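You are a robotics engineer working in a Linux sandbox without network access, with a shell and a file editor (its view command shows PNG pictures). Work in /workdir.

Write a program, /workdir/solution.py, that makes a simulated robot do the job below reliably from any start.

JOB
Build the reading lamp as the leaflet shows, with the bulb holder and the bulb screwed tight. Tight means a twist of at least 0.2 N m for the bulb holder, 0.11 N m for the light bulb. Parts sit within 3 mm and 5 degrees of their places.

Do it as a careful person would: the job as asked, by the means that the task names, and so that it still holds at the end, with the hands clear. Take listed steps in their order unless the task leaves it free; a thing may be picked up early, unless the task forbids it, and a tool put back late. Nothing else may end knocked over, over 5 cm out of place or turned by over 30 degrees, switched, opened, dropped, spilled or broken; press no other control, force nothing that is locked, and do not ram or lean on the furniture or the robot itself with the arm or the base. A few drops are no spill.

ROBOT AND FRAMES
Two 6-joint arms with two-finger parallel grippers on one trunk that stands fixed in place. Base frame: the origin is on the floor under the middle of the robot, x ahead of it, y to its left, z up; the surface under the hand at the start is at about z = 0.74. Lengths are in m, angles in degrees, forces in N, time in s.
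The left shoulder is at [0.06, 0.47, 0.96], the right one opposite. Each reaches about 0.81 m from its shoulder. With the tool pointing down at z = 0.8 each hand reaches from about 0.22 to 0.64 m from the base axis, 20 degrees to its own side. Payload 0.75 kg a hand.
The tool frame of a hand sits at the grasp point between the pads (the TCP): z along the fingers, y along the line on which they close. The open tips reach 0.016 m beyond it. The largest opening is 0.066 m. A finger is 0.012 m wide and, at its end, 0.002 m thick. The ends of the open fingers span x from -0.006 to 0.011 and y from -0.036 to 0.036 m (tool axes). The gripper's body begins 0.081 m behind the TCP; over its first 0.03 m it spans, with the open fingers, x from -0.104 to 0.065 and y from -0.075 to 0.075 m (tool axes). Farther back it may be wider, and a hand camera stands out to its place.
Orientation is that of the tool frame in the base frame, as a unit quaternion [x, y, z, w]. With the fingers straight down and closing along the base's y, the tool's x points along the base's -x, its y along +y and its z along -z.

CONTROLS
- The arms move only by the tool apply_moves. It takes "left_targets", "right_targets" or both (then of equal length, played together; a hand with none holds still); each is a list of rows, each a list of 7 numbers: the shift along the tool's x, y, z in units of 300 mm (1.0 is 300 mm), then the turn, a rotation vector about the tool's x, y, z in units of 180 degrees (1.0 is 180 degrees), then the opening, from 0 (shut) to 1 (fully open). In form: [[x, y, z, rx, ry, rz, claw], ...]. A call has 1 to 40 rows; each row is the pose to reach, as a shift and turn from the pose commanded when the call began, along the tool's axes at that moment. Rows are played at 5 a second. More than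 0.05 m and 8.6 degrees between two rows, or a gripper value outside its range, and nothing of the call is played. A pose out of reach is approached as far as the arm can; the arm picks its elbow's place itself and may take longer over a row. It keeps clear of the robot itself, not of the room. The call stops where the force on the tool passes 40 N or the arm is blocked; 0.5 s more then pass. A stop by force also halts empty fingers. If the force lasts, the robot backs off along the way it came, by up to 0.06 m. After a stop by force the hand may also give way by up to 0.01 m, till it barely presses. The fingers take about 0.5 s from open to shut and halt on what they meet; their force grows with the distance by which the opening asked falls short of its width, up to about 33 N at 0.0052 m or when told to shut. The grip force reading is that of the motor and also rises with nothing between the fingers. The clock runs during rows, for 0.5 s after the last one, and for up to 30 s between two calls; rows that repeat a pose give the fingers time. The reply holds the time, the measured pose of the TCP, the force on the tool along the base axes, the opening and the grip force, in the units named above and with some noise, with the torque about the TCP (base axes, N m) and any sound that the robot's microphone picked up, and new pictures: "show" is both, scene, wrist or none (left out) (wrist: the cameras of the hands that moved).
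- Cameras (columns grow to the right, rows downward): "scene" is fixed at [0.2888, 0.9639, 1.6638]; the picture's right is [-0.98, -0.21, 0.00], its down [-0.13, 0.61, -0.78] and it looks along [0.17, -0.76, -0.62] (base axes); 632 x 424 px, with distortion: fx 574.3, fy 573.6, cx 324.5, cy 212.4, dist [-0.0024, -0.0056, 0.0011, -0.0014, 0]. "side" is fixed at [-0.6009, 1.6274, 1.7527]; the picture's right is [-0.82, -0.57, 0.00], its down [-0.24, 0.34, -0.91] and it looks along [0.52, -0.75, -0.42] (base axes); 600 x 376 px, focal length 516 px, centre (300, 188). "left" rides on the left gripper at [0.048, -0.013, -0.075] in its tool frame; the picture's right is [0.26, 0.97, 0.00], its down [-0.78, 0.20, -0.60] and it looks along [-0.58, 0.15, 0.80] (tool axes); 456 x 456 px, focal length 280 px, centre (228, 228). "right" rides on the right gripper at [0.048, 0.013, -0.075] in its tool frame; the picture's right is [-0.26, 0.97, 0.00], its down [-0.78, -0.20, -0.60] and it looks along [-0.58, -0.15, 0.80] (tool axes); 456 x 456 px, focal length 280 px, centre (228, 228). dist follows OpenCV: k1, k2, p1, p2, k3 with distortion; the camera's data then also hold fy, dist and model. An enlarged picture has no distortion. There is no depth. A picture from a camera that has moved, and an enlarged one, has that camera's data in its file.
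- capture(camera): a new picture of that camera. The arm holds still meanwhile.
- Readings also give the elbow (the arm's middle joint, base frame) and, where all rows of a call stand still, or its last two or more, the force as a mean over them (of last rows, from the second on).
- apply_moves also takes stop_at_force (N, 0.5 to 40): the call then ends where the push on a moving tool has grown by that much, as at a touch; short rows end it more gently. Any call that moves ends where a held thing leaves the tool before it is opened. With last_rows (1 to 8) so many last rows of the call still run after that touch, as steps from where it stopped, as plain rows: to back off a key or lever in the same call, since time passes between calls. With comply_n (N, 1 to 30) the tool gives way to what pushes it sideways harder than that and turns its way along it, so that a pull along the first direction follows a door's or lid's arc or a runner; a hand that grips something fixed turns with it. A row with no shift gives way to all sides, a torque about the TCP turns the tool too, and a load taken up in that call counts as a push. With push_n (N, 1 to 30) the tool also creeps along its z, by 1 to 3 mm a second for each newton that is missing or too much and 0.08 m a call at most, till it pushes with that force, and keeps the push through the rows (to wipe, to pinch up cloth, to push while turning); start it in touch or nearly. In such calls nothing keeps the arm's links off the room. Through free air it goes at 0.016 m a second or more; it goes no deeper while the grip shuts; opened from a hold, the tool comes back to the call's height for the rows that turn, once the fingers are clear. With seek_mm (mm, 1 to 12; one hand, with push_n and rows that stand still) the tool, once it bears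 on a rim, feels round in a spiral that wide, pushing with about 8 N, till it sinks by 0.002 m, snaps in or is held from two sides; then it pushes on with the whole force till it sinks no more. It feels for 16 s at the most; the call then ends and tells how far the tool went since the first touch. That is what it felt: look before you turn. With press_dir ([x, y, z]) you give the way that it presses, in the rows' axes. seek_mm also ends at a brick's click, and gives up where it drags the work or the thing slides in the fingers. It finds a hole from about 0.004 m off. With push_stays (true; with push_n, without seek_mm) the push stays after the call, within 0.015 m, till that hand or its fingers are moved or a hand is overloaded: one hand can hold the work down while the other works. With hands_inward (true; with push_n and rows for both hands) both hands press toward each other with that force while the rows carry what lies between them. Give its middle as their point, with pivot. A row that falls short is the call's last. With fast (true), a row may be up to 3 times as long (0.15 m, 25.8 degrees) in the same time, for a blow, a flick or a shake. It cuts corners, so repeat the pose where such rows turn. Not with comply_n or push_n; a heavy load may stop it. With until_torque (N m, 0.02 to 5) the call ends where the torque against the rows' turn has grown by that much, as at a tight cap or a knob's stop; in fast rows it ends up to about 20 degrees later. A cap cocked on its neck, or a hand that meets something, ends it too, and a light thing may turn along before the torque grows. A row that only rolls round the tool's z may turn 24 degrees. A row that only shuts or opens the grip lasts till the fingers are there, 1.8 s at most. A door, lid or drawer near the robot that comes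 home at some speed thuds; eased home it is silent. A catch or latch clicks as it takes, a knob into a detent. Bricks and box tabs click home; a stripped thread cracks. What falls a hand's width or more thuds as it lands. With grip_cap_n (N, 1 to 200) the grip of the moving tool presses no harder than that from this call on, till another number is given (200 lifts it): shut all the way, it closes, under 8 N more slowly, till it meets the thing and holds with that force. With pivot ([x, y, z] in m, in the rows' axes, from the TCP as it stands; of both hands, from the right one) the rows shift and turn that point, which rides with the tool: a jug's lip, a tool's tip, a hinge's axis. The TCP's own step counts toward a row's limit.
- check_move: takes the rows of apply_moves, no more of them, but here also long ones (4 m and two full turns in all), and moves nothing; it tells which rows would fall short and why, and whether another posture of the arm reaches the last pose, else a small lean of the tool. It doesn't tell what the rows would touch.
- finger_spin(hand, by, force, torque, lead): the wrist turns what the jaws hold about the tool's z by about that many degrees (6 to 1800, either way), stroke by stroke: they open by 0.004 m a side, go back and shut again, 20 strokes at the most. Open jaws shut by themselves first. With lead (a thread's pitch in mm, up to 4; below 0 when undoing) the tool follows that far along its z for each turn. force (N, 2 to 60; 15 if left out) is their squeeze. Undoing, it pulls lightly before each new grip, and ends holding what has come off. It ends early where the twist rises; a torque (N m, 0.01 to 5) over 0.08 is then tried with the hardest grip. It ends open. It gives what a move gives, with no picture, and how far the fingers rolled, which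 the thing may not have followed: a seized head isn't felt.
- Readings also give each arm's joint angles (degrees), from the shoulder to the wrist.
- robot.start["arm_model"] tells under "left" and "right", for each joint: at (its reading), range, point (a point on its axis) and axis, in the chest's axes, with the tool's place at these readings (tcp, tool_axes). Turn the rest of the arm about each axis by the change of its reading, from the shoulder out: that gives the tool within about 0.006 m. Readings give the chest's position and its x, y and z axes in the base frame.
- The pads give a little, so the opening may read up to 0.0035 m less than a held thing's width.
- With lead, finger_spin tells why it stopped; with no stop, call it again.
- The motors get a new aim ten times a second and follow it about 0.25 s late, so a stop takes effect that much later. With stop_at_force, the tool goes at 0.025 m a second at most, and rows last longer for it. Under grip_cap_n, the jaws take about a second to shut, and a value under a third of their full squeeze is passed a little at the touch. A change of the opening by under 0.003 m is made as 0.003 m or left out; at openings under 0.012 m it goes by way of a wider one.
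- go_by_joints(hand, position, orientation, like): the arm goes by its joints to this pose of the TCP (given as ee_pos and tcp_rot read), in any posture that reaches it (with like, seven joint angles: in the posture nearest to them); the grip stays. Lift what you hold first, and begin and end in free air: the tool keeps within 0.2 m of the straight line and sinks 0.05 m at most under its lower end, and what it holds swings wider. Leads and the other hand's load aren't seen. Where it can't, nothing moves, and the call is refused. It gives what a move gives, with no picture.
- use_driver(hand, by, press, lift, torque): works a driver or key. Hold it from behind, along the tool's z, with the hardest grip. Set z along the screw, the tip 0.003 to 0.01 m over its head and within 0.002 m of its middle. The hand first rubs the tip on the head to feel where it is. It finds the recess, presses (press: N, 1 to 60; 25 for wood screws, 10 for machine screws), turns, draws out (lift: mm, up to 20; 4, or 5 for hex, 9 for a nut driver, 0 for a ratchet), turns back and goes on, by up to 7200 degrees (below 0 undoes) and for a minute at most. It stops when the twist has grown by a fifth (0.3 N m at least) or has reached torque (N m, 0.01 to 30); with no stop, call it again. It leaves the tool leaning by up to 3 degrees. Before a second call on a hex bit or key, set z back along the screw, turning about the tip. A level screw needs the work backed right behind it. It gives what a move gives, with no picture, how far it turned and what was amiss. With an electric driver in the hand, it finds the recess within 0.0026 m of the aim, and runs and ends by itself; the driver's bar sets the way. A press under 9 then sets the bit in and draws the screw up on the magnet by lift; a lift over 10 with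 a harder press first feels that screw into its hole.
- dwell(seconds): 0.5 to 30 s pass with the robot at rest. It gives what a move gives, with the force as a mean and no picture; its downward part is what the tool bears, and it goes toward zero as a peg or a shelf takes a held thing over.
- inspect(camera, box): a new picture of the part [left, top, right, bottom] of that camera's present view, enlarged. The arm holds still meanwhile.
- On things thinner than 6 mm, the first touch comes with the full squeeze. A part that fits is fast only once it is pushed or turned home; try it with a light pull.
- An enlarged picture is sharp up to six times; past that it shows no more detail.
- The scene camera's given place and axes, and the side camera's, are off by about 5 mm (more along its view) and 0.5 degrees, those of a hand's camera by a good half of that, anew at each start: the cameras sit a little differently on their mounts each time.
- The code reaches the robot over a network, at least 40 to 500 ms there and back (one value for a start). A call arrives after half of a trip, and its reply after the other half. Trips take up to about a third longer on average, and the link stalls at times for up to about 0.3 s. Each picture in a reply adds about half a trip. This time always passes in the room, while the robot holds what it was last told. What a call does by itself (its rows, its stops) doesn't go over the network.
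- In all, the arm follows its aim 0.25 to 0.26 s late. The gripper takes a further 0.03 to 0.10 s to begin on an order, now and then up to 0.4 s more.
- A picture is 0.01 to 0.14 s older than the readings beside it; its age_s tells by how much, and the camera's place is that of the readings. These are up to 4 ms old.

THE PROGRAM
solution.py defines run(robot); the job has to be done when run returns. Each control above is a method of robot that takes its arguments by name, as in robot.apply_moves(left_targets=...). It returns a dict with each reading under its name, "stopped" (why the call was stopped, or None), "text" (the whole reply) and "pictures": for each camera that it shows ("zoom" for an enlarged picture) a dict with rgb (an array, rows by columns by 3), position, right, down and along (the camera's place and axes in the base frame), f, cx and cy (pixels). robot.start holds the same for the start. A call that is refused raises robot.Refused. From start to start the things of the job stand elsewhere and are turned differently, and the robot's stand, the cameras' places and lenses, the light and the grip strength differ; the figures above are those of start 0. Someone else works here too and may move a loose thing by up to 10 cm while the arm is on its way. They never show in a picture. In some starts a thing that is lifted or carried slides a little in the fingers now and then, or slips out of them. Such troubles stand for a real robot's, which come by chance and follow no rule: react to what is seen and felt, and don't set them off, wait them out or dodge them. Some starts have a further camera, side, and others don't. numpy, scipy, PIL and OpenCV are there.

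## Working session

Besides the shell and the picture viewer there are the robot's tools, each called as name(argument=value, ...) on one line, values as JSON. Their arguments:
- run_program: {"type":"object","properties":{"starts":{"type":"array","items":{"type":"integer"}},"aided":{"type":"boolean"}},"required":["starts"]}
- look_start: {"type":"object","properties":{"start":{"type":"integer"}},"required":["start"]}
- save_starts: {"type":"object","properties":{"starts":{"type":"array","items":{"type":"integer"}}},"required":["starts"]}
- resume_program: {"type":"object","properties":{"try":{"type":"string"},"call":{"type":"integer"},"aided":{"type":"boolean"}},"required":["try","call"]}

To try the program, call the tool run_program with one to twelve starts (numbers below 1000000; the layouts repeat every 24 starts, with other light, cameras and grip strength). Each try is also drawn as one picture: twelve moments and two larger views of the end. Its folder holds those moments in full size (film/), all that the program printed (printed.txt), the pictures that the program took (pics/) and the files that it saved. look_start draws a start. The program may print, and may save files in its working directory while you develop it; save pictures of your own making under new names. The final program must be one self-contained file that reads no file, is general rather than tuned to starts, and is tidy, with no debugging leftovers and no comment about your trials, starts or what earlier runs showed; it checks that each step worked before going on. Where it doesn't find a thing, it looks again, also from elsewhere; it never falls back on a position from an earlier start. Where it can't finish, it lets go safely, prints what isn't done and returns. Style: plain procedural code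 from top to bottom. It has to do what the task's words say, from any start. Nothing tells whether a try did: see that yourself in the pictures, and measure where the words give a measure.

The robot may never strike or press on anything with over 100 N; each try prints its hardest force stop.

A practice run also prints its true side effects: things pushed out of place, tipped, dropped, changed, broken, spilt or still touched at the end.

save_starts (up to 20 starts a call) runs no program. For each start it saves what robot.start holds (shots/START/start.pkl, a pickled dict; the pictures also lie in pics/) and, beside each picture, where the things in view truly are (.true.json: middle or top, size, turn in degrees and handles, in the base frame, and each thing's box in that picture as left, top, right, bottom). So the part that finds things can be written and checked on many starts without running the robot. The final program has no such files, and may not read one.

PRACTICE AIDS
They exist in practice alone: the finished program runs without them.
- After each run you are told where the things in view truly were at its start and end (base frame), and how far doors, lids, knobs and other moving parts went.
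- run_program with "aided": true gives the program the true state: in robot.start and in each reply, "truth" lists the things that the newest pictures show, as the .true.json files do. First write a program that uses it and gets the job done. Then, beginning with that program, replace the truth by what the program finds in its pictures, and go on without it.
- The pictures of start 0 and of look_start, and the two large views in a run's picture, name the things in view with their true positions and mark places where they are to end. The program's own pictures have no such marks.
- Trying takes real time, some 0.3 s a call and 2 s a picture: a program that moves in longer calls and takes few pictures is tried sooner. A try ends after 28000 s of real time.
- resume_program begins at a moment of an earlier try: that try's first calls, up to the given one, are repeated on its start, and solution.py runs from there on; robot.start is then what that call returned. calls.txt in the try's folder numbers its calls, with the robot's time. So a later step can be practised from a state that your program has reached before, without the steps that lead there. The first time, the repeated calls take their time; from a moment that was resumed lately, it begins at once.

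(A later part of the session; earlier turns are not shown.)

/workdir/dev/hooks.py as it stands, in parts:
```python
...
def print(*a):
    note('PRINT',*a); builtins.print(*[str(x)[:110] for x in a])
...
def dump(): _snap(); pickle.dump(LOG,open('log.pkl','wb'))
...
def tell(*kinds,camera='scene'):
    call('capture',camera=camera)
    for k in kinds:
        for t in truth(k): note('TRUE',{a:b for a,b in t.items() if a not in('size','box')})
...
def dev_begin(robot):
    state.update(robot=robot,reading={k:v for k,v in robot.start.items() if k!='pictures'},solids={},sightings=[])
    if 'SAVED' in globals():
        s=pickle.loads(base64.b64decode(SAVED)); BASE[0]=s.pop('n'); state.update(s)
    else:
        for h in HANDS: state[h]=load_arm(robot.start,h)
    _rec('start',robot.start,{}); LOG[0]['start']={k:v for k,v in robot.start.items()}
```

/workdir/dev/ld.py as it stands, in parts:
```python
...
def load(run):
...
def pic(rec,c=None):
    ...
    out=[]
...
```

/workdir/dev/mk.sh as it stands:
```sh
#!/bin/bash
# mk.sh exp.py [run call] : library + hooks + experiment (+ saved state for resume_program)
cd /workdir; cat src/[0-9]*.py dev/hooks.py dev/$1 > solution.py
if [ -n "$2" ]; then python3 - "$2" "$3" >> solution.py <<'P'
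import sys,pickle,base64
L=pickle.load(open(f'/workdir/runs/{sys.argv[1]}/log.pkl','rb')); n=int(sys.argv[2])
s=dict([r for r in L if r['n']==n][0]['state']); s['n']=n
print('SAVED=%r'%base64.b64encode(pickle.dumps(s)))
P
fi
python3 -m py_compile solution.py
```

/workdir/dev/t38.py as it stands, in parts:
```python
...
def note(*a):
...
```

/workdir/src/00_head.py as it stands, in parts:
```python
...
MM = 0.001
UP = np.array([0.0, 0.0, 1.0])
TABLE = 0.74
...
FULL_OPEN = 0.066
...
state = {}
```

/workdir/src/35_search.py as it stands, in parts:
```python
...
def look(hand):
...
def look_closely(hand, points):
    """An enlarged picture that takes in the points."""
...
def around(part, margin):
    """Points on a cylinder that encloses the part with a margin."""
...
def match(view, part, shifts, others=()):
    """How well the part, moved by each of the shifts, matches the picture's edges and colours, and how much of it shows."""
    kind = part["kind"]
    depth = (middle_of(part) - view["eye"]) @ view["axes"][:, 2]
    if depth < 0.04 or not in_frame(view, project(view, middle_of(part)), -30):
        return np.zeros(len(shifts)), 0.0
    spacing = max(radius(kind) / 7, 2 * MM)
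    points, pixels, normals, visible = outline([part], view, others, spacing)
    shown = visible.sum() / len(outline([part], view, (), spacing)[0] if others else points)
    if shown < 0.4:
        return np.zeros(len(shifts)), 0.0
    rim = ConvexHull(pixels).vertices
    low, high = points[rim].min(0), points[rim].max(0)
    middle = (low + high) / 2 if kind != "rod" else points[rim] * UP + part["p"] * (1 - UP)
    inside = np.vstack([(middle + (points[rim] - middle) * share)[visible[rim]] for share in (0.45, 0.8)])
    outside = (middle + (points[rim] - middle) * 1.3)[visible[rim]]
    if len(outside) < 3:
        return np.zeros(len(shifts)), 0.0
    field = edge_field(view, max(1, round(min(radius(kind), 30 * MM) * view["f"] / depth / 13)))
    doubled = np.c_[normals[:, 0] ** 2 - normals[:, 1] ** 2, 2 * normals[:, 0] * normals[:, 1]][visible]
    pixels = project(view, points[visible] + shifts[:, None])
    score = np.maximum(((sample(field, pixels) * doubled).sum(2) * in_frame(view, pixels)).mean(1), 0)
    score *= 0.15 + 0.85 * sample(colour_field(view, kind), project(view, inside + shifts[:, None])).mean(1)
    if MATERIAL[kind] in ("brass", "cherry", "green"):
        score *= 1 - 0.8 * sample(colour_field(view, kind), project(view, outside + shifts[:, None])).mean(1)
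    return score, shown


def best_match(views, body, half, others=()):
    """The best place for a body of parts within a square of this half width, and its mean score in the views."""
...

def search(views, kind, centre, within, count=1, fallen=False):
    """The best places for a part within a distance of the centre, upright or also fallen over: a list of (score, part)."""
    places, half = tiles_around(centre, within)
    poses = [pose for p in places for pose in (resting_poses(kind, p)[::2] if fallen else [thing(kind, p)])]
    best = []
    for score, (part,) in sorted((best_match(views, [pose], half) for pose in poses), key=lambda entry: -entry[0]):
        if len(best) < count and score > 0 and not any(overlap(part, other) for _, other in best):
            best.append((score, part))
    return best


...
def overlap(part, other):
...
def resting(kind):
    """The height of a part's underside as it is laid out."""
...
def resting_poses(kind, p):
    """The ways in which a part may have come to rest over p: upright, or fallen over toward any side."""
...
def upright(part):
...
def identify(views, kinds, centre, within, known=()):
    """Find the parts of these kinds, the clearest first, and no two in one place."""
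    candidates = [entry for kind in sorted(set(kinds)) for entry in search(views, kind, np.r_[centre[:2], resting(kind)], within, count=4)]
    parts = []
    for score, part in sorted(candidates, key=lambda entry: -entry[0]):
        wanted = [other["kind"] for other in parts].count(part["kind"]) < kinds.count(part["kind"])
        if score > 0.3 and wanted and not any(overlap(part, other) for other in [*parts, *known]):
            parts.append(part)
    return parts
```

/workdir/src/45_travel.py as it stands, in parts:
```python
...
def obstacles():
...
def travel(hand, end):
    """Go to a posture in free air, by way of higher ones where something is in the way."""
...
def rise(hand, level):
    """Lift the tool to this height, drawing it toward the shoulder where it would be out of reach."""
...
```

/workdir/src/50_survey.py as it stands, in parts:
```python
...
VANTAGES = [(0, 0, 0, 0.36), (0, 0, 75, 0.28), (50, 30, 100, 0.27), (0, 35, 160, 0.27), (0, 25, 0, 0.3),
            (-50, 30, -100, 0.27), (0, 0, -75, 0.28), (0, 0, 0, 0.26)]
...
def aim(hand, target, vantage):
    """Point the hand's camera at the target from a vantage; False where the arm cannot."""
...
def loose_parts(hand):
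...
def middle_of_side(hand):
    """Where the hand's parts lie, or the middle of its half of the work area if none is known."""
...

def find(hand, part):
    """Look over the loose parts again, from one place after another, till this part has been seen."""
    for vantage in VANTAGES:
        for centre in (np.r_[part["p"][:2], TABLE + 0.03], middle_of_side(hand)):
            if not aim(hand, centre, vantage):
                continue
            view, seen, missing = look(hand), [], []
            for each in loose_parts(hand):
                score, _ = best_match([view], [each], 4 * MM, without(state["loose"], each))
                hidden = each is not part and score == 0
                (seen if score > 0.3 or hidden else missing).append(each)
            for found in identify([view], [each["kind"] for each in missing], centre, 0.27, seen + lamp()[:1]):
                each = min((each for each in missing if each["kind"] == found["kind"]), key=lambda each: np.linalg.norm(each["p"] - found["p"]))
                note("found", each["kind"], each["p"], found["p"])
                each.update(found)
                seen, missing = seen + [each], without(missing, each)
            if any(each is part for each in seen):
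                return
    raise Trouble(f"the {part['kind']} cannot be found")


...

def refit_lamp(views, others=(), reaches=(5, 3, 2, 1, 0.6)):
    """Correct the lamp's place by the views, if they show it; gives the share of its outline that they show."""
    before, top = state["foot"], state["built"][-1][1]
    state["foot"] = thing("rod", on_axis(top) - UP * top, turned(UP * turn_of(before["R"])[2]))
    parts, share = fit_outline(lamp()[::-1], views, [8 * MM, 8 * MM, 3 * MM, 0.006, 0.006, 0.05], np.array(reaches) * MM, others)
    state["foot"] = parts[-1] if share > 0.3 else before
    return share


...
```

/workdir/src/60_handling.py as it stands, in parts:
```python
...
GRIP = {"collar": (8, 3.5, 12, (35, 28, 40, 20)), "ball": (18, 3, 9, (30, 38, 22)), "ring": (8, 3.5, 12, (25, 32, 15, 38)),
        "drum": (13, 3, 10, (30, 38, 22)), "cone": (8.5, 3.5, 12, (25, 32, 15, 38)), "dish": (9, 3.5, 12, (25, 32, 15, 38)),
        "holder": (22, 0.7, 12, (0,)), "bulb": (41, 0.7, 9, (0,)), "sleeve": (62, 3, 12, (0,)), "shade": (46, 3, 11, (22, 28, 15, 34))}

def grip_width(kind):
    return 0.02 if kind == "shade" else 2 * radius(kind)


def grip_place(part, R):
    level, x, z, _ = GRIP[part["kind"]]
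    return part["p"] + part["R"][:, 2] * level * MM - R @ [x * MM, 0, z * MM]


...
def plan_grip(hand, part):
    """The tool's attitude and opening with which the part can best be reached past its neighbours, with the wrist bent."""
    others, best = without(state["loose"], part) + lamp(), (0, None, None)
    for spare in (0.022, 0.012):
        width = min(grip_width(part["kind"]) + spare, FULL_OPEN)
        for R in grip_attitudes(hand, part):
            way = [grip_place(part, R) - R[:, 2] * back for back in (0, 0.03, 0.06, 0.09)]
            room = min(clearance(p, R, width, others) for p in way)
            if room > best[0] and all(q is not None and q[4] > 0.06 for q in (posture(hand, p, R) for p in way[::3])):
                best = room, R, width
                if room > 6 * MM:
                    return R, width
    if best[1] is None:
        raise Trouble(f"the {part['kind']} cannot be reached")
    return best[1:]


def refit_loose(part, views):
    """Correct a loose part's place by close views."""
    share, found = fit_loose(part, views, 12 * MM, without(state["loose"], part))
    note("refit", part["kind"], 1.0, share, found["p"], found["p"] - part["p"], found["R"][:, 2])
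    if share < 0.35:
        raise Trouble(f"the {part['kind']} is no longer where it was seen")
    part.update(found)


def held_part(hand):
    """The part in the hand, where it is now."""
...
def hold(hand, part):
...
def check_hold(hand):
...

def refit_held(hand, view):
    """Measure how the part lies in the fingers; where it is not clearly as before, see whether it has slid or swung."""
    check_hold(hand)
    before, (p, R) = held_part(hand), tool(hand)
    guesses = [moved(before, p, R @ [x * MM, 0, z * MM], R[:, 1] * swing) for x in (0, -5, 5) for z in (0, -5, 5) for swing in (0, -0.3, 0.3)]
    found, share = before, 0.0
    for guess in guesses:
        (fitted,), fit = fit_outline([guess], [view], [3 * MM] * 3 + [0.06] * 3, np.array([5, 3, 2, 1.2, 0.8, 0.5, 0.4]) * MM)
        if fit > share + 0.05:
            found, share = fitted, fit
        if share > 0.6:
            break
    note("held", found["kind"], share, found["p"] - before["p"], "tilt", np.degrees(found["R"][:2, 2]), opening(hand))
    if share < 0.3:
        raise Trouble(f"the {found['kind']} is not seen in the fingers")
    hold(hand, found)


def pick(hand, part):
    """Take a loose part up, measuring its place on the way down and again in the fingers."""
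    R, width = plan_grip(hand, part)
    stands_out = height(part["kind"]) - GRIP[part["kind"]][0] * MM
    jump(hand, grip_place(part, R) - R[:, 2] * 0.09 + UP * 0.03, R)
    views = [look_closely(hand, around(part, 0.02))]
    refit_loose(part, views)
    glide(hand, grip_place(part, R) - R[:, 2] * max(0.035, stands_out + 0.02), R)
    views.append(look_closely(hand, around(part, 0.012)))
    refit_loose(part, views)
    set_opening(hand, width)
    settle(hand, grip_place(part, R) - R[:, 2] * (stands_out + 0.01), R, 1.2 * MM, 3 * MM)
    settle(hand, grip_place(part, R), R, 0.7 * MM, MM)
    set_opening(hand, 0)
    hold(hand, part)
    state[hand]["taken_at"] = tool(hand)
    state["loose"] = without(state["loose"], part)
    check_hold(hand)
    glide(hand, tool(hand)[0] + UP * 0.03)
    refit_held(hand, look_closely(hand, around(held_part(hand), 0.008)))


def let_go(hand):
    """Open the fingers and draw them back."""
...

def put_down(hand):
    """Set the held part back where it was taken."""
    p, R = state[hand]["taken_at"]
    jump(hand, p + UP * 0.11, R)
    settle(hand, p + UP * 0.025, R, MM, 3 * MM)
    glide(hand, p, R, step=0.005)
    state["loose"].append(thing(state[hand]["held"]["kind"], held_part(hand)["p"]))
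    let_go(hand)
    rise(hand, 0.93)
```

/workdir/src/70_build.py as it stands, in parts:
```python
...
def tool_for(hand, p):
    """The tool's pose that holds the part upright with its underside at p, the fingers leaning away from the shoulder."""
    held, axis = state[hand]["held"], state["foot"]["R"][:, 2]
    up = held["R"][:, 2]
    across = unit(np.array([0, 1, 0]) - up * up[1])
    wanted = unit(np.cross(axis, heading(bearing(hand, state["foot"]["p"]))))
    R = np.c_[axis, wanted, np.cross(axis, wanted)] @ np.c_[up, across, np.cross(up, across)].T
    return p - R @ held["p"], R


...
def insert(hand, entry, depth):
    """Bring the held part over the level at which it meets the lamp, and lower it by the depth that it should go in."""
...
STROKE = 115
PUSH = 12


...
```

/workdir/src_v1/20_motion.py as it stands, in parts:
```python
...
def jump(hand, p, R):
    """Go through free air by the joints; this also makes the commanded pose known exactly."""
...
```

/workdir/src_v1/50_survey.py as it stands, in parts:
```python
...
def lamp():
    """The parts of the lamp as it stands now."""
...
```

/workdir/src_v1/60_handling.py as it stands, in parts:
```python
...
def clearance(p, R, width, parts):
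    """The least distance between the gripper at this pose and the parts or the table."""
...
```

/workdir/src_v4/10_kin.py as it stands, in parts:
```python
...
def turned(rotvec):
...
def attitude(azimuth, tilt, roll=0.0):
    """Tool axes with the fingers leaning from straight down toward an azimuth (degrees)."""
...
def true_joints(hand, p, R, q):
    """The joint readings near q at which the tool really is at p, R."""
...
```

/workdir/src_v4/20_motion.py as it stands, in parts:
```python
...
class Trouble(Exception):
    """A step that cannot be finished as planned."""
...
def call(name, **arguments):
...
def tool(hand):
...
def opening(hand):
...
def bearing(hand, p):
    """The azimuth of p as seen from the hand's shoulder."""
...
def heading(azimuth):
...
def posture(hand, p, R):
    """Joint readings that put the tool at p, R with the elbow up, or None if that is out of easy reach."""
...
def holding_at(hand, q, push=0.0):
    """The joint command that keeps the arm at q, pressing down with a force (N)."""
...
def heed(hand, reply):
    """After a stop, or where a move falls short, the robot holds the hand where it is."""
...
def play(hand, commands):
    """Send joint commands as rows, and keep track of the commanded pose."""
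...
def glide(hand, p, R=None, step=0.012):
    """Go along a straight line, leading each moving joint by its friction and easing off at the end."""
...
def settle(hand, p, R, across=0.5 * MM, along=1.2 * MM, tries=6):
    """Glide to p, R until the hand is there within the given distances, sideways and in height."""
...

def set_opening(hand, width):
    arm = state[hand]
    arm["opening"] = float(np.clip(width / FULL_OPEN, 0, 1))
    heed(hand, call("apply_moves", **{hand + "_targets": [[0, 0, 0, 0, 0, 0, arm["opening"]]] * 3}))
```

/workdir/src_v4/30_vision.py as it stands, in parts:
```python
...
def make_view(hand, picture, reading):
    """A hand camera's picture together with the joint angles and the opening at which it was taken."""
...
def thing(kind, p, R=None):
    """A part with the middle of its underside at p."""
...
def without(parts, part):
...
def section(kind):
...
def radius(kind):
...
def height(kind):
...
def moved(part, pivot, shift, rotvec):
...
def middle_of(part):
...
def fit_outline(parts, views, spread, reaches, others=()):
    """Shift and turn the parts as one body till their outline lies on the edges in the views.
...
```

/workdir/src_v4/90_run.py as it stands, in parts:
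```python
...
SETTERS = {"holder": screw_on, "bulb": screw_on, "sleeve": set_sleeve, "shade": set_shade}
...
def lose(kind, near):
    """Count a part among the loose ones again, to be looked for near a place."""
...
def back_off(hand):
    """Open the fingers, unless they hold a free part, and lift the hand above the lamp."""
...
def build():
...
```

```bash
cd /workdir; cat > dev/ed.py <<'E'
def sub(p,a,b):
    p='/workdir/src/'+p; s=open(p).read(); assert s.count(a)==1,(p,a,s.count(a)); open(p,'w').write(s.replace(a,b))
def between(p,a,b,new):
    p='/workdir/src/'+p; s=open(p).read(); i=s.index(a); j=s.index(b,i) if b else len(s); open(p,'w').write(s[:i]+new+s[j:])
E
cd dev; python3 - <<'E'
from ed import *
between('50_survey.py','def find(hand, part):','def refit_lamp','''def follow_loose(view, centre):
    """Check the hand's loose parts against a view, and find those that were moved; gives all that are accounted for."""
    seen, missing = [], []
    for part in loose_parts(view["hand"]):
        score, _ = best_match([view], [part], 4 * MM, without(state["loose"], part))
        if score > 0:
            (seen if score > 0.3 else missing).append(part)
    known = [part for part in state["loose"] if not any(part is other for other in missing)]
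    for found in identify([view], [part["kind"] for part in missing], centre, 0.27, known + lamp()[:1]):
        part = min((part for part in missing if part["kind"] == found["kind"]), key=lambda part: np.linalg.norm(part["p"] - found["p"]))
        note("found", part["kind"], part["p"], found["p"])
        part.update(found)
        seen, missing = seen + [part], without(missing, part)
    return seen


def fit_loose(part, views, half, others):
    """Fit a loose part within a square of this half width; gives how well the views bear it out (0 to 1), and the part."""
    lean = 1e-5 if upright(part) else 0.15
    _, found = best_match(views, [part], half, others)
    found, share = fit_outline(found, views, [4 * MM] * 3 + [lean] * 3, np.array([4, 2.5, 1.5, 1, 0.6]) * MM, others)
    return (share + best_match(views, found, 0, others)[0]) / 2, found[0]


def study(hand, kind, p, others):
    """Look closely at a place from two sides; gives the part in the pose that it has there, or None."""
    views = []
    for vantage in VANTAGES[::-1]:
        if len(views) < 2 and aim(hand, p, vantage):
            views.append(look_closely(hand, around(thing(kind, p - UP * height(kind) / 2), 0.045)))
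    fits = [fit_loose(pose, views, 0.025, others) for pose in resting_poses(kind, p) if views]
    note("studied", kind, [(round(a, 2), b["R"][:, 2].round(2)) for a, b in sorted(fits, key=lambda fit: -fit[0])[:4]], fits and fits[0][0])
    quality, found = max(fits, key=lambda fit: fit[0], default=(0, None))
    return found if quality > 0.42 else None


def find(hand, part, after_mishap):
    """Look over the loose parts, from one place after another, till this part has been found, however it may lie."""
    for vantage in VANTAGES:
        for centre in (np.r_[part["p"][:2], TABLE + 0.03], middle_of_side(hand)):
            if not aim(hand, centre, vantage):
                continue
            view = look(hand)
            if any(each is part for each in follow_loose(view, centre)) and not after_mishap:
                return
            others = without(state["loose"], part) + lamp()
            for score, guess in search([view], part["kind"], centre, 0.2, count=3, fallen=True):
                note("lost", score, guess["p"], guess["R"][:, 2])
                if score > 0.3 and not any(overlap(guess, other) for other in others):
                    found = study(hand, part["kind"], middle_of(guess), others)
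                    if found:
                        part.update(found)
                        return
    raise Trouble(f"the {part['kind']} cannot be found")


''')
sub('60_handling.py','''    share, found = fit_loose(part, views, 12 * MM, without(state["loose"], part))
    note("refit", part["kind"], 1.0, share, found["p"], found["p"] - part["p"], found["R"][:, 2])
    if share < 0.35:''','''    quality, found = fit_loose(part, views, 12 * MM, without(state["loose"], part))
    note("refit", part["kind"], quality, found["p"], found["p"] - part["p"], found["R"][:, 2])
    if quality < 0.38:''')
between('60_handling.py','def refit_held','def pick(','''def lean_of(hand):
    """The tool's tilt at which the held part is upright (degrees)."""
    x, _, z = state[hand]["held"]["R"][:, 2]
    return math.degrees(math.atan2(-x, -z))


def askew(hand):
    tilts = GRIP[state[hand]["held"]["kind"]][3]
    return not min(tilts) - 10 < lean_of(hand) < min(max(tilts) + 10, 45)


def grip_point(part):
    return part["p"] + part["R"][:, 2] * GRIP[part["kind"]][0] * MM


def refit_held(hand, view):
    """Measure how the part lies in the fingers; where it is not clearly as before, see whether it has slid or swung."""
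    check_hold(hand)
    before, R = held_part(hand), tool(hand)[1]
    slid = [(x, z, swing) for x in (0, -5, 5) for z in (0, -5, 5) for swing in (0, -0.3, 0.3)]
    swung = [(0, 0, swing * way) for swing in np.arange(0.5, 1.8, 0.2) for way in (-1, 1)]
    found, share = before, 0.0
    for count, (x, z, swing) in enumerate(slid + swung):
        if share > (0.6 if count < len(slid) else 0.36):
            break
        guess = moved(before, grip_point(before), R @ [x * MM, 0, z * MM], R[:, 1] * swing)
        (fitted,), fit = fit_outline([guess], [view], [3 * MM] * 3 + [0.06] * 3, np.array([5, 3, 2, 1.2, 0.8, 0.5, 0.4]) * MM)
        if fit > share + 0.05:
            found, share = fitted, fit
    note("held", found["kind"], share, found["p"] - before["p"], "tilt", np.degrees(found["R"][:2, 2]), opening(hand))
    if share < 0.3:
        raise Trouble(f"the {found['kind']} is not seen in the fingers")
    hold(hand, found)


def lift_and_look(hand):
    check_hold(hand)
    glide(hand, tool(hand)[0] + UP * 0.03)
    refit_held(hand, look_closely(hand, around(held_part(hand), 0.008)))


''')
sub('60_handling.py','''    stands_out = height(part["kind"]) - GRIP[part["kind"]][0] * MM
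''','''    stands_out = around(part, 0)[:, 2].max() - grip_point(part)[2]
''')
sub('60_handling.py','''    state[hand]["taken_at"] = tool(hand)
    state["loose"] = without(state["loose"], part)
    check_hold(hand)
    glide(hand, tool(hand)[0] + UP * 0.03)
    refit_held(hand, look_closely(hand, around(held_part(hand), 0.008)))
''','''    state[hand]["taken_at"] = part, R
    state["loose"] = without(state["loose"], part)
    lift_and_look(hand)
''')
between('60_handling.py','def put_down',None,'''def put_down(hand):
    """Set the held part back as it lay."""
    (part, R), held = state[hand]["taken_at"], state[hand]["held"]
    R = turned(np.cross(R @ held["R"][:, 2], part["R"][:, 2])) @ R
    p = part["p"] - R @ held["p"]
    jump(hand, p + UP * 0.11, R)
    settle(hand, p + UP * 0.025, R, MM, 3 * MM)
    glide(hand, p, R, step=0.005)
    state["loose"].append(part)
    let_go(hand)
    rise(hand, 0.93)


def rolling_poses(hand, first_tilt):
    """The tool's poses while the held part rolls upright on the table, and the tool comes to its usual tilt."""
    held, place = state[hand]["held"], RIGHTING_PLACE[hand]
    azimuth, (level, _, _, tilts) = bearing(hand, place), GRIP[held["kind"]]
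    leans = np.radians(np.linspace(lean_of(hand) - first_tilt, 0, 30))
    r, z = section(held["kind"]).T
    heights = np.array([((level * MM - z) * math.cos(lean) + r * abs(math.sin(lean))).max() for lean in leans])
    travels = np.cumsum(heights * np.gradient(leans))
    attitudes = [attitude(azimuth, tilt) for tilt in np.linspace(first_tilt, tilts[0], len(leans))]
    return [(place + heading(azimuth) * ahead + UP * high - R @ grip_point(held), R) for ahead, high, R in zip(travels, heights, attitudes)]


def set_upright(hand):
    """Press the lower edge of a part that lies askew in the fingers on the table, and turn it till it stands."""
    for first_tilt in np.arange(min(lean_of(hand), 70), -20, -4):
        poses = rolling_poses(hand, first_tilt)
        last = posture(hand, *poses[-1])
        if last is not None and min(clearance(p, R, opening(hand), obstacles()) for p, R in poses) > 8 * MM:
            break
    else:
        raise Trouble(f"there is no room to set the {state[hand]['held']['kind']} upright")
    (p, R), path = poses[0], [last]
    for pose in poses[::-1] + [(p + UP * lift, R) for lift in np.arange(0.004, 0.07, 0.004)]:
        path.insert(0, np.where([0, 1, 1, 0, 1, 0], true_joints(hand, *pose, path[0]), last))
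    note("upright", lean_of(hand), first_tilt, np.degrees([path[0], last]).round())
    rise(hand, 0.93)
    travel(hand, path[0])
    set_opening(hand, 0, 14)
    play(hand, [holding_at(hand, q) for q in path[:-31]] + [holding_at(hand, q, PUSH) for q in path[-31:-30] * 4 + path[-31:]])
    set_opening(hand, 0)
    hold(hand, thing(state[hand]["held"]["kind"], grip_point(held_part(hand)) - UP * GRIP[state[hand]["held"]["kind"]][0] * MM))
    lift_and_look(hand)
''')
sub('60_handling.py','''

def grip_width''','''

# Bare places on the table beside the foot's way, where a hand sets a part upright, and the push with which a hand bears down (N).
RIGHTING_PLACE = {"left": np.array([0.49, 0.02, TABLE]), "right": np.array([0.5, -0.14, TABLE])}
PUSH = 12


def grip_width''')
sub('60_handling.py','''    level, x, z, _ = GRIP[part["kind"]]
    return part["p"] + part["R"][:, 2] * level * MM - R @ [x * MM, 0, z * MM]
''','''    _, x, z, _ = GRIP[part["kind"]]
    return grip_point(part) - R @ [x * MM, 0, z * MM]
''')
sub('60_handling.py','''def grip_point(part):
    return part["p"] + part["R"][:, 2] * GRIP[part["kind"]][0] * MM


''','')
sub('60_handling.py','''def grip_place''','''def grip_point(part):
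    return part["p"] + part["R"][:, 2] * GRIP[part["kind"]][0] * MM


def grip_place''')
sub('70_build.py','PUSH = 12\n','')
sub('70_build.py','''    held, axis = state[hand]["held"], state["foot"]["R"][:, 2]
    up = held''','''    held, axis = state[hand]["held"], state["foot"]["R"][:, 2]
    if askew(hand):
        raise Trouble(f"the {held['kind']} has swung in the fingers")
    up = held''')
between('20_motion.py','def set_opening',None,'''def set_opening(hand, width, force=200):
    arm = state[hand]
    arm["opening"] = float(np.clip(width / FULL_OPEN, 0, 1))
    heed(hand, call("apply_moves", grip_cap_n=force, **{hand + "_targets": [[0, 0, 0, 0, 0, 0, arm["opening"]]] * 3}))
''')
sub('90_run.py','''                    find(hand, part)
                    pick(hand, part)
''','''                    find(hand, part, attempt > 0)
                    pick(hand, part)
                if askew(hand):
                    set_upright(hand)
''')
E
cat > e27.py <<'E'
def run(robot):
    try:
        dev_begin(robot)
        hand,kind='right','bulb'
        part=next(p for p in state['loose'] if p['kind']==kind)
        find(hand,part,False); pick(hand,part)
        p,R=tool(hand); glide(hand,p+UP*0.07+[-0.006,0.002,0])
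        state[hand]['held']=None
        set_opening(hand,FULL_OPEN); r=call('dwell',seconds=3); tell(kind)
        lose(kind,p); rise(hand,0.98); part=state['loose'][-1]
        find(hand,part,True); pick(hand,part); note('lean',lean_of(hand)); tell(kind)
        for _ in range(2):
            if askew(hand):
                set_upright(hand); note('lean',lean_of(hand),state[hand]['held']['p']); tell(kind)
    except Exception: traceback.print_exc()
    finally: dump()
E
./mk.sh e27.py 032_start17 58; cat o1.txt | grep -c OK; grep BAD o1.txt
```

```text
22
```

resume_program(try="032_start17", call=58, aided=true)

```text
start 17: the program ran to its end; ended at 245 s after 53 calls; force stops 0; side effects: lamp bulb is still touched; picture: runs/035_start17/film.png
truly, at the start (base frame, m): lamp foot middle [0.549, -0.069, 0.823], turned -56.0 degrees; brass collar middle [0.57, 0.198, 0.752], turned 0.0 degrees; cherry ball middle [0.67, 0.287, 0.764], turned 0.0 degrees; brass ring middle [0.47, 0.198, 0.751], turned 0.0 degrees; marble drum middle [0.67, 0.197, 0.758], turned 0.0 degrees; brass ring middle [0.57, 0.288, 0.751], turned 0.0 degrees; cherry cone middle [0.47, 0.288, 0.76], turned 0.0 degrees; brass dish middle [0.451, -0.315, 0.753], turned 3.0 degrees; opal sleeve middle [0.531, -0.31, 0.794], turned 3.0 degrees; lamp shade middle [0.647, -0.353, 0.775], turned 3.0 degrees; bulb holder middle [0.532, -0.41, 0.763], turned 3.0 degrees; light bulb middle [0.467, -0.414, 0.779], turned 3.0 degrees; grey bead tray middle [0.57, 0.243, 0.747], turned -90.0 degrees; grey shade tray middle [0.569, -0.358, 0.752], turned -87.0 degrees
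truly, at the end (base frame, m): lamp foot middle [0.294, -0.089, 0.823], turned -33.0 degrees; brass collar middle [0.57, 0.198, 0.752], turned 0.0 degrees; cherry ball middle [0.67, 0.287, 0.764], turned 0.0 degrees; brass ring middle [0.47, 0.198, 0.751], turned 0.0 degrees; marble drum middle [0.67, 0.197, 0.758], turned 0.0 degrees; brass ring middle [0.57, 0.288, 0.751], turned 0.0 degrees; cherry cone middle [0.47, 0.288, 0.76], turned 0.0 degrees; brass dish middle [0.452, -0.314, 0.753], turned 3.0 degrees; opal sleeve middle [0.532, -0.31, 0.794], turned 3.0 degrees; lamp shade middle [0.647, -0.353, 0.775], turned 3.0 degrees; bulb holder middle [0.533, -0.409, 0.763], turned 3.0 degrees; light bulb middle [0.508, -0.141, 0.753], turned 123.0 degrees; grey shade tray middle [0.57, -0.357, 0.752], turned -87.0 degrees; lamp leaflet middle [0.896, -0.117, 0.873], turned -98.0 degrees; grey bead tray middle [0.57, 0.243, 0.747], turned -90.0 degrees
Traceback (most recent call last):
  File "solution.py", line 1695, in run
    set_upright(hand); note('lean',lean_of(hand),state[hand]['held']['p']); tell(kind)
    ~~~~~~~~~~~^^^^^^
  File "solution.py", line 1239, in set_upright
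    play(hand, [holding_at(hand, q) for q in path[:-31]] + [holding_at(hand, q, PUSH) for q in path[-31:-30] * 4 + path[-31:]])
    ~~~~^^^^^^^^^^^^^^^^^^^^^^^^^^^^^^^^^^^^^^^^^^^^^^^^^^^^^^^^^^^^^^^^^^^^^^^^^^^^^^^^^^^^^^^^^^^^^^^^^^^^^^^^^^^^^^^^^^^^^^^
  File "solution.py", line 245, in play
    heed(hand, reply)
    ~~~~^^^^^^^^^^^^^
  File "solution.py", line 233, in heed
    raise Trouble(f"the {hand} arm {reply['stopped'] or 'fell short'}")
<run_path>.Trouble: the right arm stopped in row 23 (right hand): the held thing left the tool; the commanded pose is now the measured one
```

```bash
cd /workdir; cut -c1-330 runs/035_start17/notes.txt
```

```text
  #62 refit bulb 0.8103 [ 0.4644 -0.4129  0.7504] [ 0.0002 -0.0001  0.0004] [0. 0. 1.]
  #64 refit bulb 0.766 [ 0.4645 -0.413   0.7495] [ 0.0001 -0.0001 -0.001 ] [-0. -0.  1.]
  #70 held bulb 0.7322 [-0.0002 -0.0001  0.0012] tilt [0.131  0.0906] 0.0304
  #74 TRUE {'name': 'light bulb', 'centre': [0.493, -0.448, 0.761], 'yaw': 119.0, 'tilt': 88, 'foot_top_z': [0.738, 0.784]}
  #77 found bulb [ 0.4652 -0.4132  0.75  ] [ 0.5652 -0.2971  0.75  ]
  #77 lost 0.593 [ 0.6141 -0.2661  0.752 ] [-0.7493 -0.6287  0.2079]
  #81 studied bulb [(0.15, array([ 0.94, -0.33,  0.13])), (0.14, array([-0.99,  0.06,  0.13])), (0.14, array([ 0.06, -0.99, -0.14])), (0.13, array([-0.93, -0.33,  0.18]))] 0.1079
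  #81 lost 0.484 [ 0.5652 -0.2971  0.75  ] [0. 0. 1.]
  #85 studied bulb [(0.23, array([-0.86, -0.42,  0.28])), (0.22, array([-0.8 ,  0.6 ,  0.02])), (0.2, array([-0.87, -0.42, -0.26])), (0.19, array([ 0.94, -0.06,  0.33]))] 0.1686
  #85 lost 0.4662 [ 0.4631 -0.457   0.752 ] [0.9192 0.3345 0.2079]
  #89 studied bulb [(0.55, array([0.87, 0.5 , 0.04])), (0.38, array([ 0.88,  0.4 , -0.26])), (0.37, array([0.76, 0.62, 0.19])), (0.37, array([ 0.8 ,  0.6 , -0.02]))] 0.2092
  #91 refit bulb 0.6352 [ 0.4641 -0.4616  0.7607] [ 0.0001  0.0003 -0.0004] [0.8657 0.4985 0.045 ]
  #93 refit bulb 0.6332 [ 0.4641 -0.4615  0.7604] [-0.      0.0001 -0.0003] [0.8663 0.4975 0.0449]
  #105 held bulb 0.5964 [ 0.0005  0.0024 -0.0022] tilt [50.3616 26.7541] 0.0278
  #105 lean 85.4239
  #106 TRUE {'name': 'light bulb', 'centre': [0.495, -0.447, 0.792], 'yaw': 117.0, 'tilt': 89, 'foot_top_z': [0.769, 0.814]}
  #106 upright 85.4239 70 [[ 37.  30. 121.  -0. -42.   5.]
 [ 37.  49.  64.  -0.  67.   5.]]
  #111 [stopped] apply_moves stopped in row 23 (right hand): the held thing left the tool; the commanded pose is now the measured one
```

```bash
cd /workdir/dev; python3 ov.py 035_start17 77 87 89 91 93 105; python3 - <<'E'
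from vz import *
L=load('035_start17'); state['solids']={}
for r in L:
    if r['n']>=94:
        state.update(r['state']); state['reading']=r
        print(r['n'],r['tag'],tool('right')[0],r['right_wrist_force'],r['right_joint angles'],r['right_gripper_width'],r['right_grip_force'],state['right']['held'] and grip_point(state['right']['held']))
E
```

```text
94 apply_moves [ 0.5    -0.4402  0.8073] [1.9, 0.6, -0.9] [3.8, 30.8, 0.0, 96.5, 0.0, 52.3, -21.2] 0.054 0.0 None
95 apply_moves [ 0.4986 -0.4403  0.7972] [-5.0, -1.0, -2.3] [3.8, 31.8, 0.0, 97.0, 0.0, 50.9, -21.2] 0.054 0.1 None
96 apply_moves [ 0.4995 -0.4408  0.7977] [-3.9, -0.4, -3.5] [3.7, 31.9, 0.0, 96.8, 0.0, 51.2, -21.2] 0.054 0.0 None
97 apply_moves [ 0.5    -0.4412  0.7813] [-6.8, -1.3, 17.4] [3.7, 33.8, 0.0, 97.2, 0.0, 48.5, -21.7] 0.0548 2.7 None
98 apply_moves [ 0.5003 -0.4412  0.7812] [-5.6, -0.9, 16.9] [3.7, 33.8, 0.0, 97.2, 0.0, 48.5, -22.1] 0.055 2.2 None
99 apply_moves [ 0.5003 -0.4411  0.7812] [-10.4, -1.3, 18.2] [3.7, 33.8, 0.0, 97.2, 0.0, 48.5, -22.2] 0.055 2.0 None
100 apply_moves [ 0.5004 -0.4412  0.7812] [-6.9, 0.1, 18.6] [3.7, 33.8, 0.0, 97.2, 0.0, 48.5, -22.2] 0.0552 3.2 None
101 apply_moves [ 0.5004 -0.4411  0.7813] [-4.8, -0.9, 16.5] [3.7, 33.8, 0.0, 97.2, 0.0, 48.5, -22.2] 0.0548 1.8 None
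102 apply_moves [ 0.5005 -0.4411  0.7812] [-10.9, -2.8, 17.6] [3.7, 33.9, 0.0, 97.1, 0.0, 48.6, -22.2] 0.0552 2.4 None
103 apply_moves [ 0.5028 -0.4396  0.7815] [-5.5, -0.2, 9.6] [3.8, 33.8, 0.0, 97.0, 0.1, 48.0, -21.3] 0.0278 23.9 [0.0038 0.0004 0.0192]
104 apply_moves [ 0.5037 -0.4401  0.812 ] [5.2, 0.7, -1.8] [3.7, 30.3, 0.0, 96.3, 0.2, 52.1, -21.5] 0.0278 23.6 [0.0038 0.0004 0.0192]
105 inspect [ 0.5037 -0.4401  0.812 ] [5.2, 0.7, -1.8] [3.7, 30.3, 0.0, 96.3, 0.2, 52.1, -21.5] 0.0278 23.6 [0.0023 0.0007 0.0195]
106 capture [ 0.5037 -0.4401  0.812 ] [5.2, 0.7, -1.8] [3.7, 30.3, 0.0, 96.3, 0.2, 52.1, -21.5] 0.0278 23.6 [0.0023 0.0007 0.0195]
107 apply_moves [ 0.5043 -0.44    0.9314] [2.9, 0.6, 0.6] [3.7, 19.9, 0.0, 87.9, 0.2, 70.6, -21.6] 0.0278 23.7 [0.0023 0.0007 0.0195]
108 go_by_joints [ 0.4901 -0.1509  1.1118] [8.4, 6.6, 1.1] [36.6, 0.2, 0.0, 104.6, -2.4, 5.8, 7.5] 0.0278 24.0 [0.0023 0.0007 0.0195]
109 go_by_joints [ 0.489  -0.1501  0.8684] [1.8, 2.6, 2.9] [36.8, 29.1, 0.0, 121.0, 0.3, -41.2, 4.4] 0.0278 23.8 [0.0023 0.0007 0.0195]
110 apply_moves [ 0.4885 -0.15    0.8672] [1.3, 1.6, 3.8] [36.8, 29.3, 0.0, 121.0, 0.3, -41.4, 4.4] 0.028 14.9 [0.0023 0.0007 0.0195]
111 apply_moves [ 0.4785 -0.1589  0.7669] [0.5, 0.2, 2.5] [36.6, 43.6, 0.0, 118.7, 0.0, -47.8, 4.8] 0.0126 0.1 [0.0023 0.0007 0.0195]
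```

View /workdir/dev/a.png

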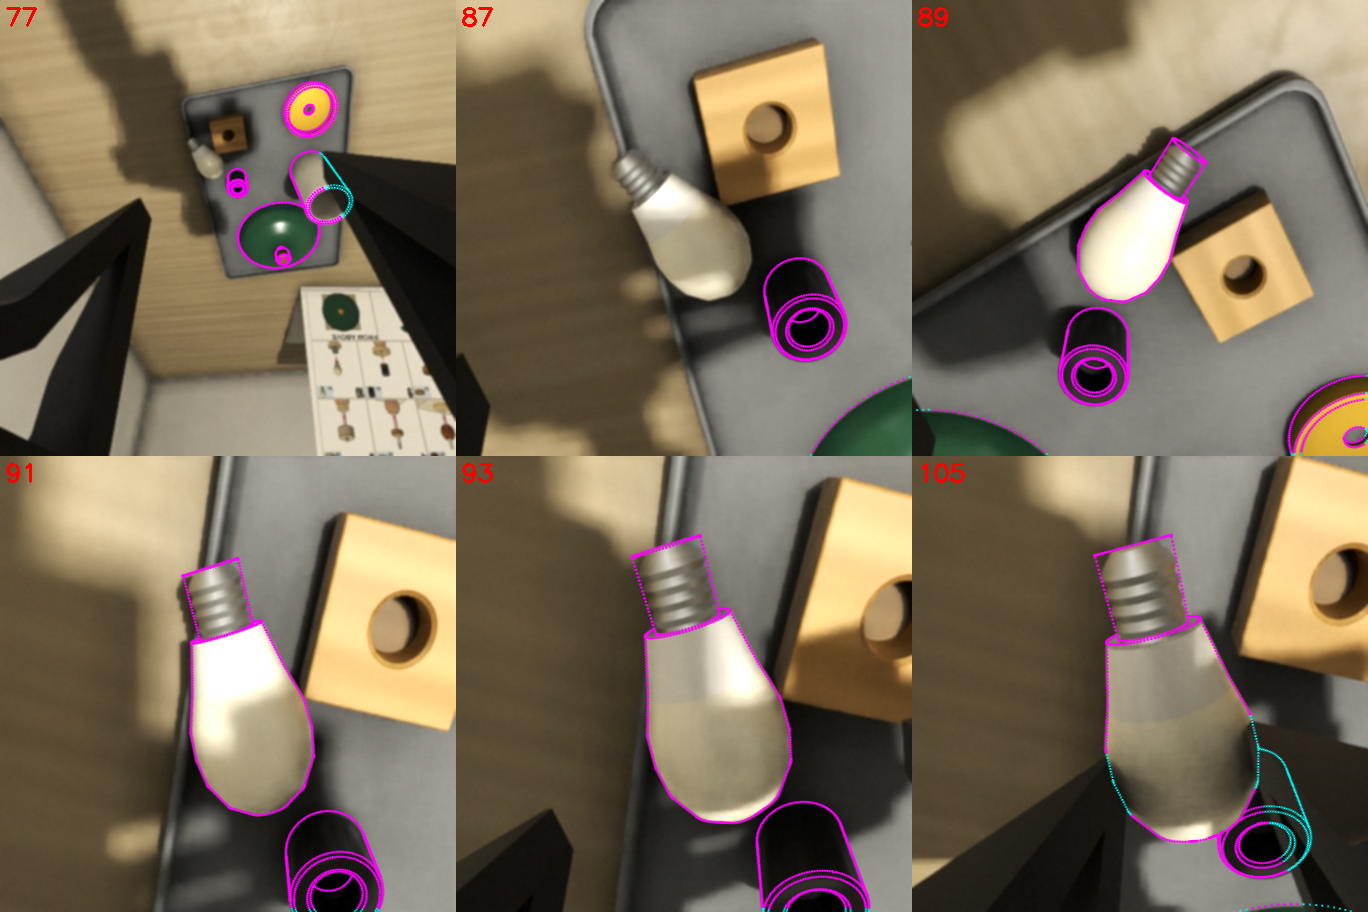

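```bash
cd /workdir/dev; python3 - <<'E'
from ed import *
sub('35_search.py','def search(views, kind, centre, within, count=1, fallen=False):','def search(views, kind, centre, within, others=(), count=1, fallen=False):')
sub('35_search.py','(best_match(views, [pose], half) for pose in poses)','(best_match(views, [pose], half, others) for pose in poses)')
sub('35_search.py','''        if len(best) < count and score > 0 and not any(overlap(part, other) for _, other in best):''','''        if len(best) < count and score > 0 and not any(overlap(part, other) for other in [*others, *(entry[1] for entry in best)]):''')
sub('35_search.py','resting(kind)], within, count=4)]','resting(kind)], within, known, 4)]')
sub('35_search.py','for other in [*parts, *known]):','for other in parts):')
sub('35_search.py','''    spacing = max(radius(kind) / 7, 2 * MM)
''','''    spacing = max(radius(kind) / 7, 2 * MM)
    others = [other for other in others if np.linalg.norm((other["p"] - part["p"])[:2]) < 0.15]
''')
sub('50_survey.py','''search([view], part["kind"], centre, 0.2, count=3, fallen=True):
                note("lost", score, guess["p"], guess["R"][:, 2])
                if score > 0.3 and not any(overlap(guess, other) for other in others):
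                    found = study(hand, part["kind"], middle_of(guess), others)
                    if found:
                        part.update(found)
                        return
''','''search([view], part["kind"], centre, 0.2, others, 3, fallen=True):
                note("lost", score, guess["p"], guess["R"][:, 2])
                found = study(hand, part["kind"], middle_of(guess), others) if score > 0.3 else None
                if found:
                    part.update(found)
                    return
''')
sub('50_survey.py','''    lean = 1e-5 if upright(part) else 0.15
    _, found = best_match(views, [part], half, others)
    found, share = fit_outline(found, views, [4 * MM] * 3 + [lean] * 3, np.array([4, 2.5, 1.5, 1, 0.6]) * MM, others)
''','''    lean, first = (1e-5, []) if upright(part) else (0.2, [8, 6, 4])
    _, found = best_match(views, [part], half, others)
    found, share = fit_outline(found, views, [4 * MM] * 3 + [lean] * 3, np.array(first + [4, 2.5, 1.5, 1, 0.6]) * MM, others)
''')
sub('60_handling.py','for spare in (0.022, 0.012):','for spare in (0.022, 0.012) if upright(part) else (0.01,):')
E
cat > t42.py <<'E'
from vz import *
import time
L={r['n']:r for r in load('035_start17')}; state['solids']={}
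r=L[77]; state.update(r['state']); state['reading']=r; hand='right'
part=[p for p in state['loose'] if p['kind']=='bulb'][0]; others=without(state['loose'],part)+lamp()
V=lambda n: make_view(hand,pic(L[n]),L[n])
v=V(77); t=time.time()
for s,f in search([v],'bulb',np.array([.465,-.413,.77]),.2,others,4,True): print(round(s,2),middle_of(f),f['R'][:,2])
print(time.time()-t); t=time.time()
print(identify([v],['bulb'],np.array([.465,-.413,.77]),.27,others),time.time()-t); t=time.time()
views=[V(87),V(89)]
fits=[fit_loose(pose,views,.025,others) for pose in resting_poses('bulb',np.array([.49,-.447,.76]))]
for a,b in sorted(fits,key=lambda f:-f[0])[:8]: print(round(a,2),middle_of(b),b['R'][:,2])
print(time.time()-t)
E
python3 t42.py
```

```text
0.46 [ 0.49   -0.4469  0.7581] [0.9192 0.3345 0.2079]
0.35 [ 0.4918 -0.5451  0.7625] [-0.9781  0.     -0.2079]
0.34 [ 0.5829 -0.4791  0.7581] [-0.9781  0.      0.2079]
0.32 [ 0.5579 -0.4737  0.7795] [0. 0. 1.]
13.643537998199463
[{'kind': 'bulb', 'p': array([ 0.4882, -0.438 ,  0.75  ]), 'R': array([[1., 0., 0.],
       [0., 1., 0.],
       [0., 0., 1.]])}] 0.7863345146179199
0.55 [ 0.4896 -0.4472  0.7623] [0.8661 0.4985 0.0372]
0.55 [ 0.4896 -0.4472  0.7623] [0.8662 0.4983 0.0382]
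0.55 [ 0.4896 -0.4472  0.7623] [0.8657 0.4992 0.0379]
0.55 [ 0.4895 -0.4472  0.7623] [0.8665 0.4978 0.0371]
0.29 [ 0.4932 -0.4508  0.7602] [0.6189 0.7753 0.1257]
0.28 [ 0.5139 -0.4443  0.7589] [-0.9253  0.2966  0.2363]
0.27 [ 0.5135 -0.444   0.7614] [-0.9628  0.2646  0.0547]
0.27 [ 0.5023 -0.4396  0.757 ] [-0.788  -0.4886  0.3746]
5.103190183639526
```

```bash
cd /workdir/dev; cat > e27.py <<'E'
def recover(hand,kind):
    for _ in range(4):
        try:
            if not state[hand]['held']:
                part=next(p for p in state['loose'] if p['kind']==kind)
                find(hand,part,True); pick(hand,part); note('lean',lean_of(hand),grip_point(state[hand]['held'])); tell(kind)
            if askew(hand):
                set_upright(hand); note('lean',lean_of(hand),grip_point(state[hand]['held']),opening(hand)); tell(kind)
            if not askew(hand): return
        except Trouble as e:
            print(e); back_off(hand); tell(kind)
def run(robot):
    try:
        dev_begin(robot)
        hand,kind='right','bulb'
        part=next(p for p in state['loose'] if p['kind']==kind)
        find(hand,part,False); pick(hand,part)
        p,R=tool(hand); glide(hand,p+UP*0.07+[-0.006,0.002,0])
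        state[hand]['held']=None
        set_opening(hand,FULL_OPEN); r=call('dwell',seconds=3); tell(kind)
        lose(kind,p); rise(hand,0.98); recover(hand,kind)
    except Exception: traceback.print_exc()
    finally: dump()
E
./mk.sh e27.py 032_start17 58
```

```text
(no output)
```

resume_program(try="032_start17", call=58, aided=true)

```text
start 17: the program ran to its end; ended at 278 s after 57 calls; force stops 0; side effects: none; picture: runs/036_start17/film.png
truly, at the start (base frame, m): lamp foot middle [0.549, -0.069, 0.823], turned -56.0 degrees; brass collar middle [0.57, 0.198, 0.752], turned 0.0 degrees; cherry ball middle [0.67, 0.287, 0.764], turned 0.0 degrees; brass ring middle [0.47, 0.198, 0.751], turned 0.0 degrees; marble drum middle [0.67, 0.197, 0.758], turned 0.0 degrees; brass ring middle [0.57, 0.288, 0.751], turned 0.0 degrees; cherry cone middle [0.47, 0.288, 0.76], turned 0.0 degrees; brass dish middle [0.451, -0.315, 0.753], turned 3.0 degrees; opal sleeve middle [0.531, -0.31, 0.794], turned 3.0 degrees; lamp shade middle [0.647, -0.353, 0.775], turned 3.0 degrees; bulb holder middle [0.532, -0.41, 0.763], turned 3.0 degrees; light bulb middle [0.467, -0.414, 0.779], turned 3.0 degrees; grey bead tray middle [0.57, 0.243, 0.747], turned -90.0 degrees; grey shade tray middle [0.569, -0.358, 0.752], turned -87.0 degrees
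truly, at the end (base frame, m): lamp foot middle [0.294, -0.089, 0.823], turned -33.0 degrees; brass collar middle [0.57, 0.198, 0.752], turned 0.0 degrees; cherry ball middle [0.67, 0.287, 0.764], turned 0.0 degrees; brass ring middle [0.47, 0.198, 0.751], turned 0.0 degrees; marble drum middle [0.67, 0.197, 0.758], turned 0.0 degrees; brass ring middle [0.57, 0.288, 0.751], turned 0.0 degrees; cherry cone middle [0.47, 0.288, 0.76], turned 0.0 degrees; brass dish middle [0.451, -0.315, 0.753], turned 3.0 degrees; opal sleeve middle [0.531, -0.31, 0.794], turned 3.0 degrees; lamp shade middle [0.647, -0.353, 0.775], turned 3.0 degrees; bulb holder middle [0.532, -0.409, 0.763], turned 2.0 degrees; light bulb middle [0.517, -0.433, 0.759], turned 19.0 degrees; grey shade tray middle [0.569, -0.358, 0.752], turned -87.0 degrees
the bulb cannot be reached
the bulb cannot be reached
the bulb cannot be reached
the bulb cannot be reached
```

```bash
cd /workdir; cut -c1-250 runs/036_start17/notes.txt
```

```text
  #62 refit bulb 0.8147 [ 0.4643 -0.413   0.7506] [ 0.0001 -0.0001  0.0006] [0. 0. 1.]
  #64 refit bulb 0.7962 [ 0.4644 -0.413   0.7498] [ 0.0001 -0.     -0.0008] [-0.  0.  1.]
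  #74 held bulb 0.6898 [-0.0007  0.0001  0.0007] tilt [-0.594   0.0998] 0.0304
  #78 TRUE {'name': 'light bulb', 'centre': [0.517, -0.433, 0.759], 'yaw': 19.0, 'tilt': 75, 'foot_top_z': [0.733, 0.786]}
  #81 found bulb [ 0.4654 -0.4134  0.75  ] [ 0.5083 -0.433   0.75  ]
  #81 lost 0.6954 [ 0.5083 -0.433   0.75  ] [0. 0. 1.]
  #85 studied bulb [(0.63, array([ 0.9 , -0.33,  0.29])), (0.63, array([ 0.9 , -0.32,  0.29])), (0.62, array([ 0.9 , -0.32,  0.29])), (0.62, array([ 0.9 , -0.32,  0.29]))] 0.2171
  #85 PRINT the bulb cannot be reached
  #88 TRUE {'name': 'light bulb', 'centre': [0.517, -0.433, 0.759], 'yaw': 19.0, 'tilt': 75, 'foot_top_z': [0.733, 0.786]}
  #90 lost 0.5783 [ 0.5141 -0.4356  0.75  ] [0. 0. 1.]
  #94 studied bulb [(0.66, array([ 0.9 , -0.33,  0.29])), (0.66, array([ 0.9 , -0.34,  0.29])), (0.66, array([ 0.9 , -0.34,  0.29])), (0.65, array([ 0.9 , -0.33,  0.29]))] 0.2533
  #94 PRINT the bulb cannot be reached
  #97 TRUE {'name': 'light bulb', 'centre': [0.517, -0.433, 0.759], 'yaw': 19.0, 'tilt': 75, 'foot_top_z': [0.733, 0.786]}
  #99 lost 0.5061 [ 0.5123 -0.4352  0.75  ] [0. 0. 1.]
  #103 studied bulb [(0.66, array([ 0.9 , -0.33,  0.29])), (0.65, array([ 0.9 , -0.33,  0.29])), (0.65, array([ 0.9 , -0.33,  0.29])), (0.42, array([ 0.96, -0.25,  0.09]))] 0.2647
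  #103 PRINT the bulb cannot be reached
  #106 TRUE {'name': 'light bulb', 'centre': [0.517, -0.433, 0.759], 'yaw': 19.0, 'tilt': 75, 'foot_top_z': [0.733, 0.786]}
  #108 lost 0.5423 [ 0.5142 -0.4353  0.75  ] [0. 0. 1.]
  #112 studied bulb [(0.64, array([ 0.89, -0.34,  0.29])), (0.63, array([ 0.89, -0.34,  0.29])), (0.63, array([ 0.89, -0.34,  0.3 ])), (0.63, array([ 0.89, -0.34,  0.3 ]))] 0.2224
  #112 PRINT the bulb cannot be reached
  #115 TRUE {'name': 'light bulb', 'centre': [0.517, -0.433, 0.759], 'yaw': 19.0, 'tilt': 75, 'foot_top_z': [0.733, 0.786]}
```

```bash
cd /workdir/dev; python3 - <<'E'
from ed import *
sub('60_handling.py','lamp(), (0, None, None)','lamp(), (-3 * MM, None, None)')
E
grep "=====" ../runs/032_start17/notes.txt | tr '\n' ' '; cat > e28.py <<'E'
# drop the next part on purpose once, then let the job's own loop recover
_pick=pick; DROPS={'bulb':[(-0.006,0.002)]}
def pick(hand,part):
    _pick(hand,part); note('lean',lean_of(hand),grip_point(state[hand]['held'])); tell(part['kind'])
    if DROPS.get(part['kind']):
        dx,dy=DROPS[part['kind']].pop(); glide(hand,tool(hand)[0]+[dx,dy,0.07]); set_opening(hand,FULL_OPEN); call('dwell',seconds=2); tell(part['kind'])
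        raise Trouble('dropped for practice')
_su=set_upright
def set_upright(hand):
    _su(hand); note('lean',lean_of(hand),grip_point(state[hand]['held']),opening(hand)); tell(state[hand]['held']['kind'])
class Done(Exception): pass
def screw_on(hand,seat):
    note('would screw on now'); raise Done()
SETTERS['bulb']=screw_on
def run(robot):
    try:
        dev_begin(robot); build()
    except Done: pass
    except Exception: traceback.print_exc()
    finally: dump()
E
N=$(grep -m1 "===== bulb" ../runs/032_start17/notes.txt | sed 's/ *#\([0-9]*\).*/\1/'); ./mk.sh e28.py 032_start17 $N; python3 - <<E
from ld import *
r=[r for r in load('032_start17') if r['n']==$N][0]; print($N,[k for k,_ in r['state']['built']])
E
```

```text
  #58 ===== collar   #85 ===== ball   #112 ===== ring   #144 ===== drum   #176 ===== ring   #211 ===== cone   #244 ===== dish   #273 ===== holder   #465 ===== bulb   #614 ===== sleeve   #642 ===== shade 465 ['rod', 'slab', 'collar', 'ball', 'ring', 'drum', 'ring', 'cone', 'dish', 'holder']
```

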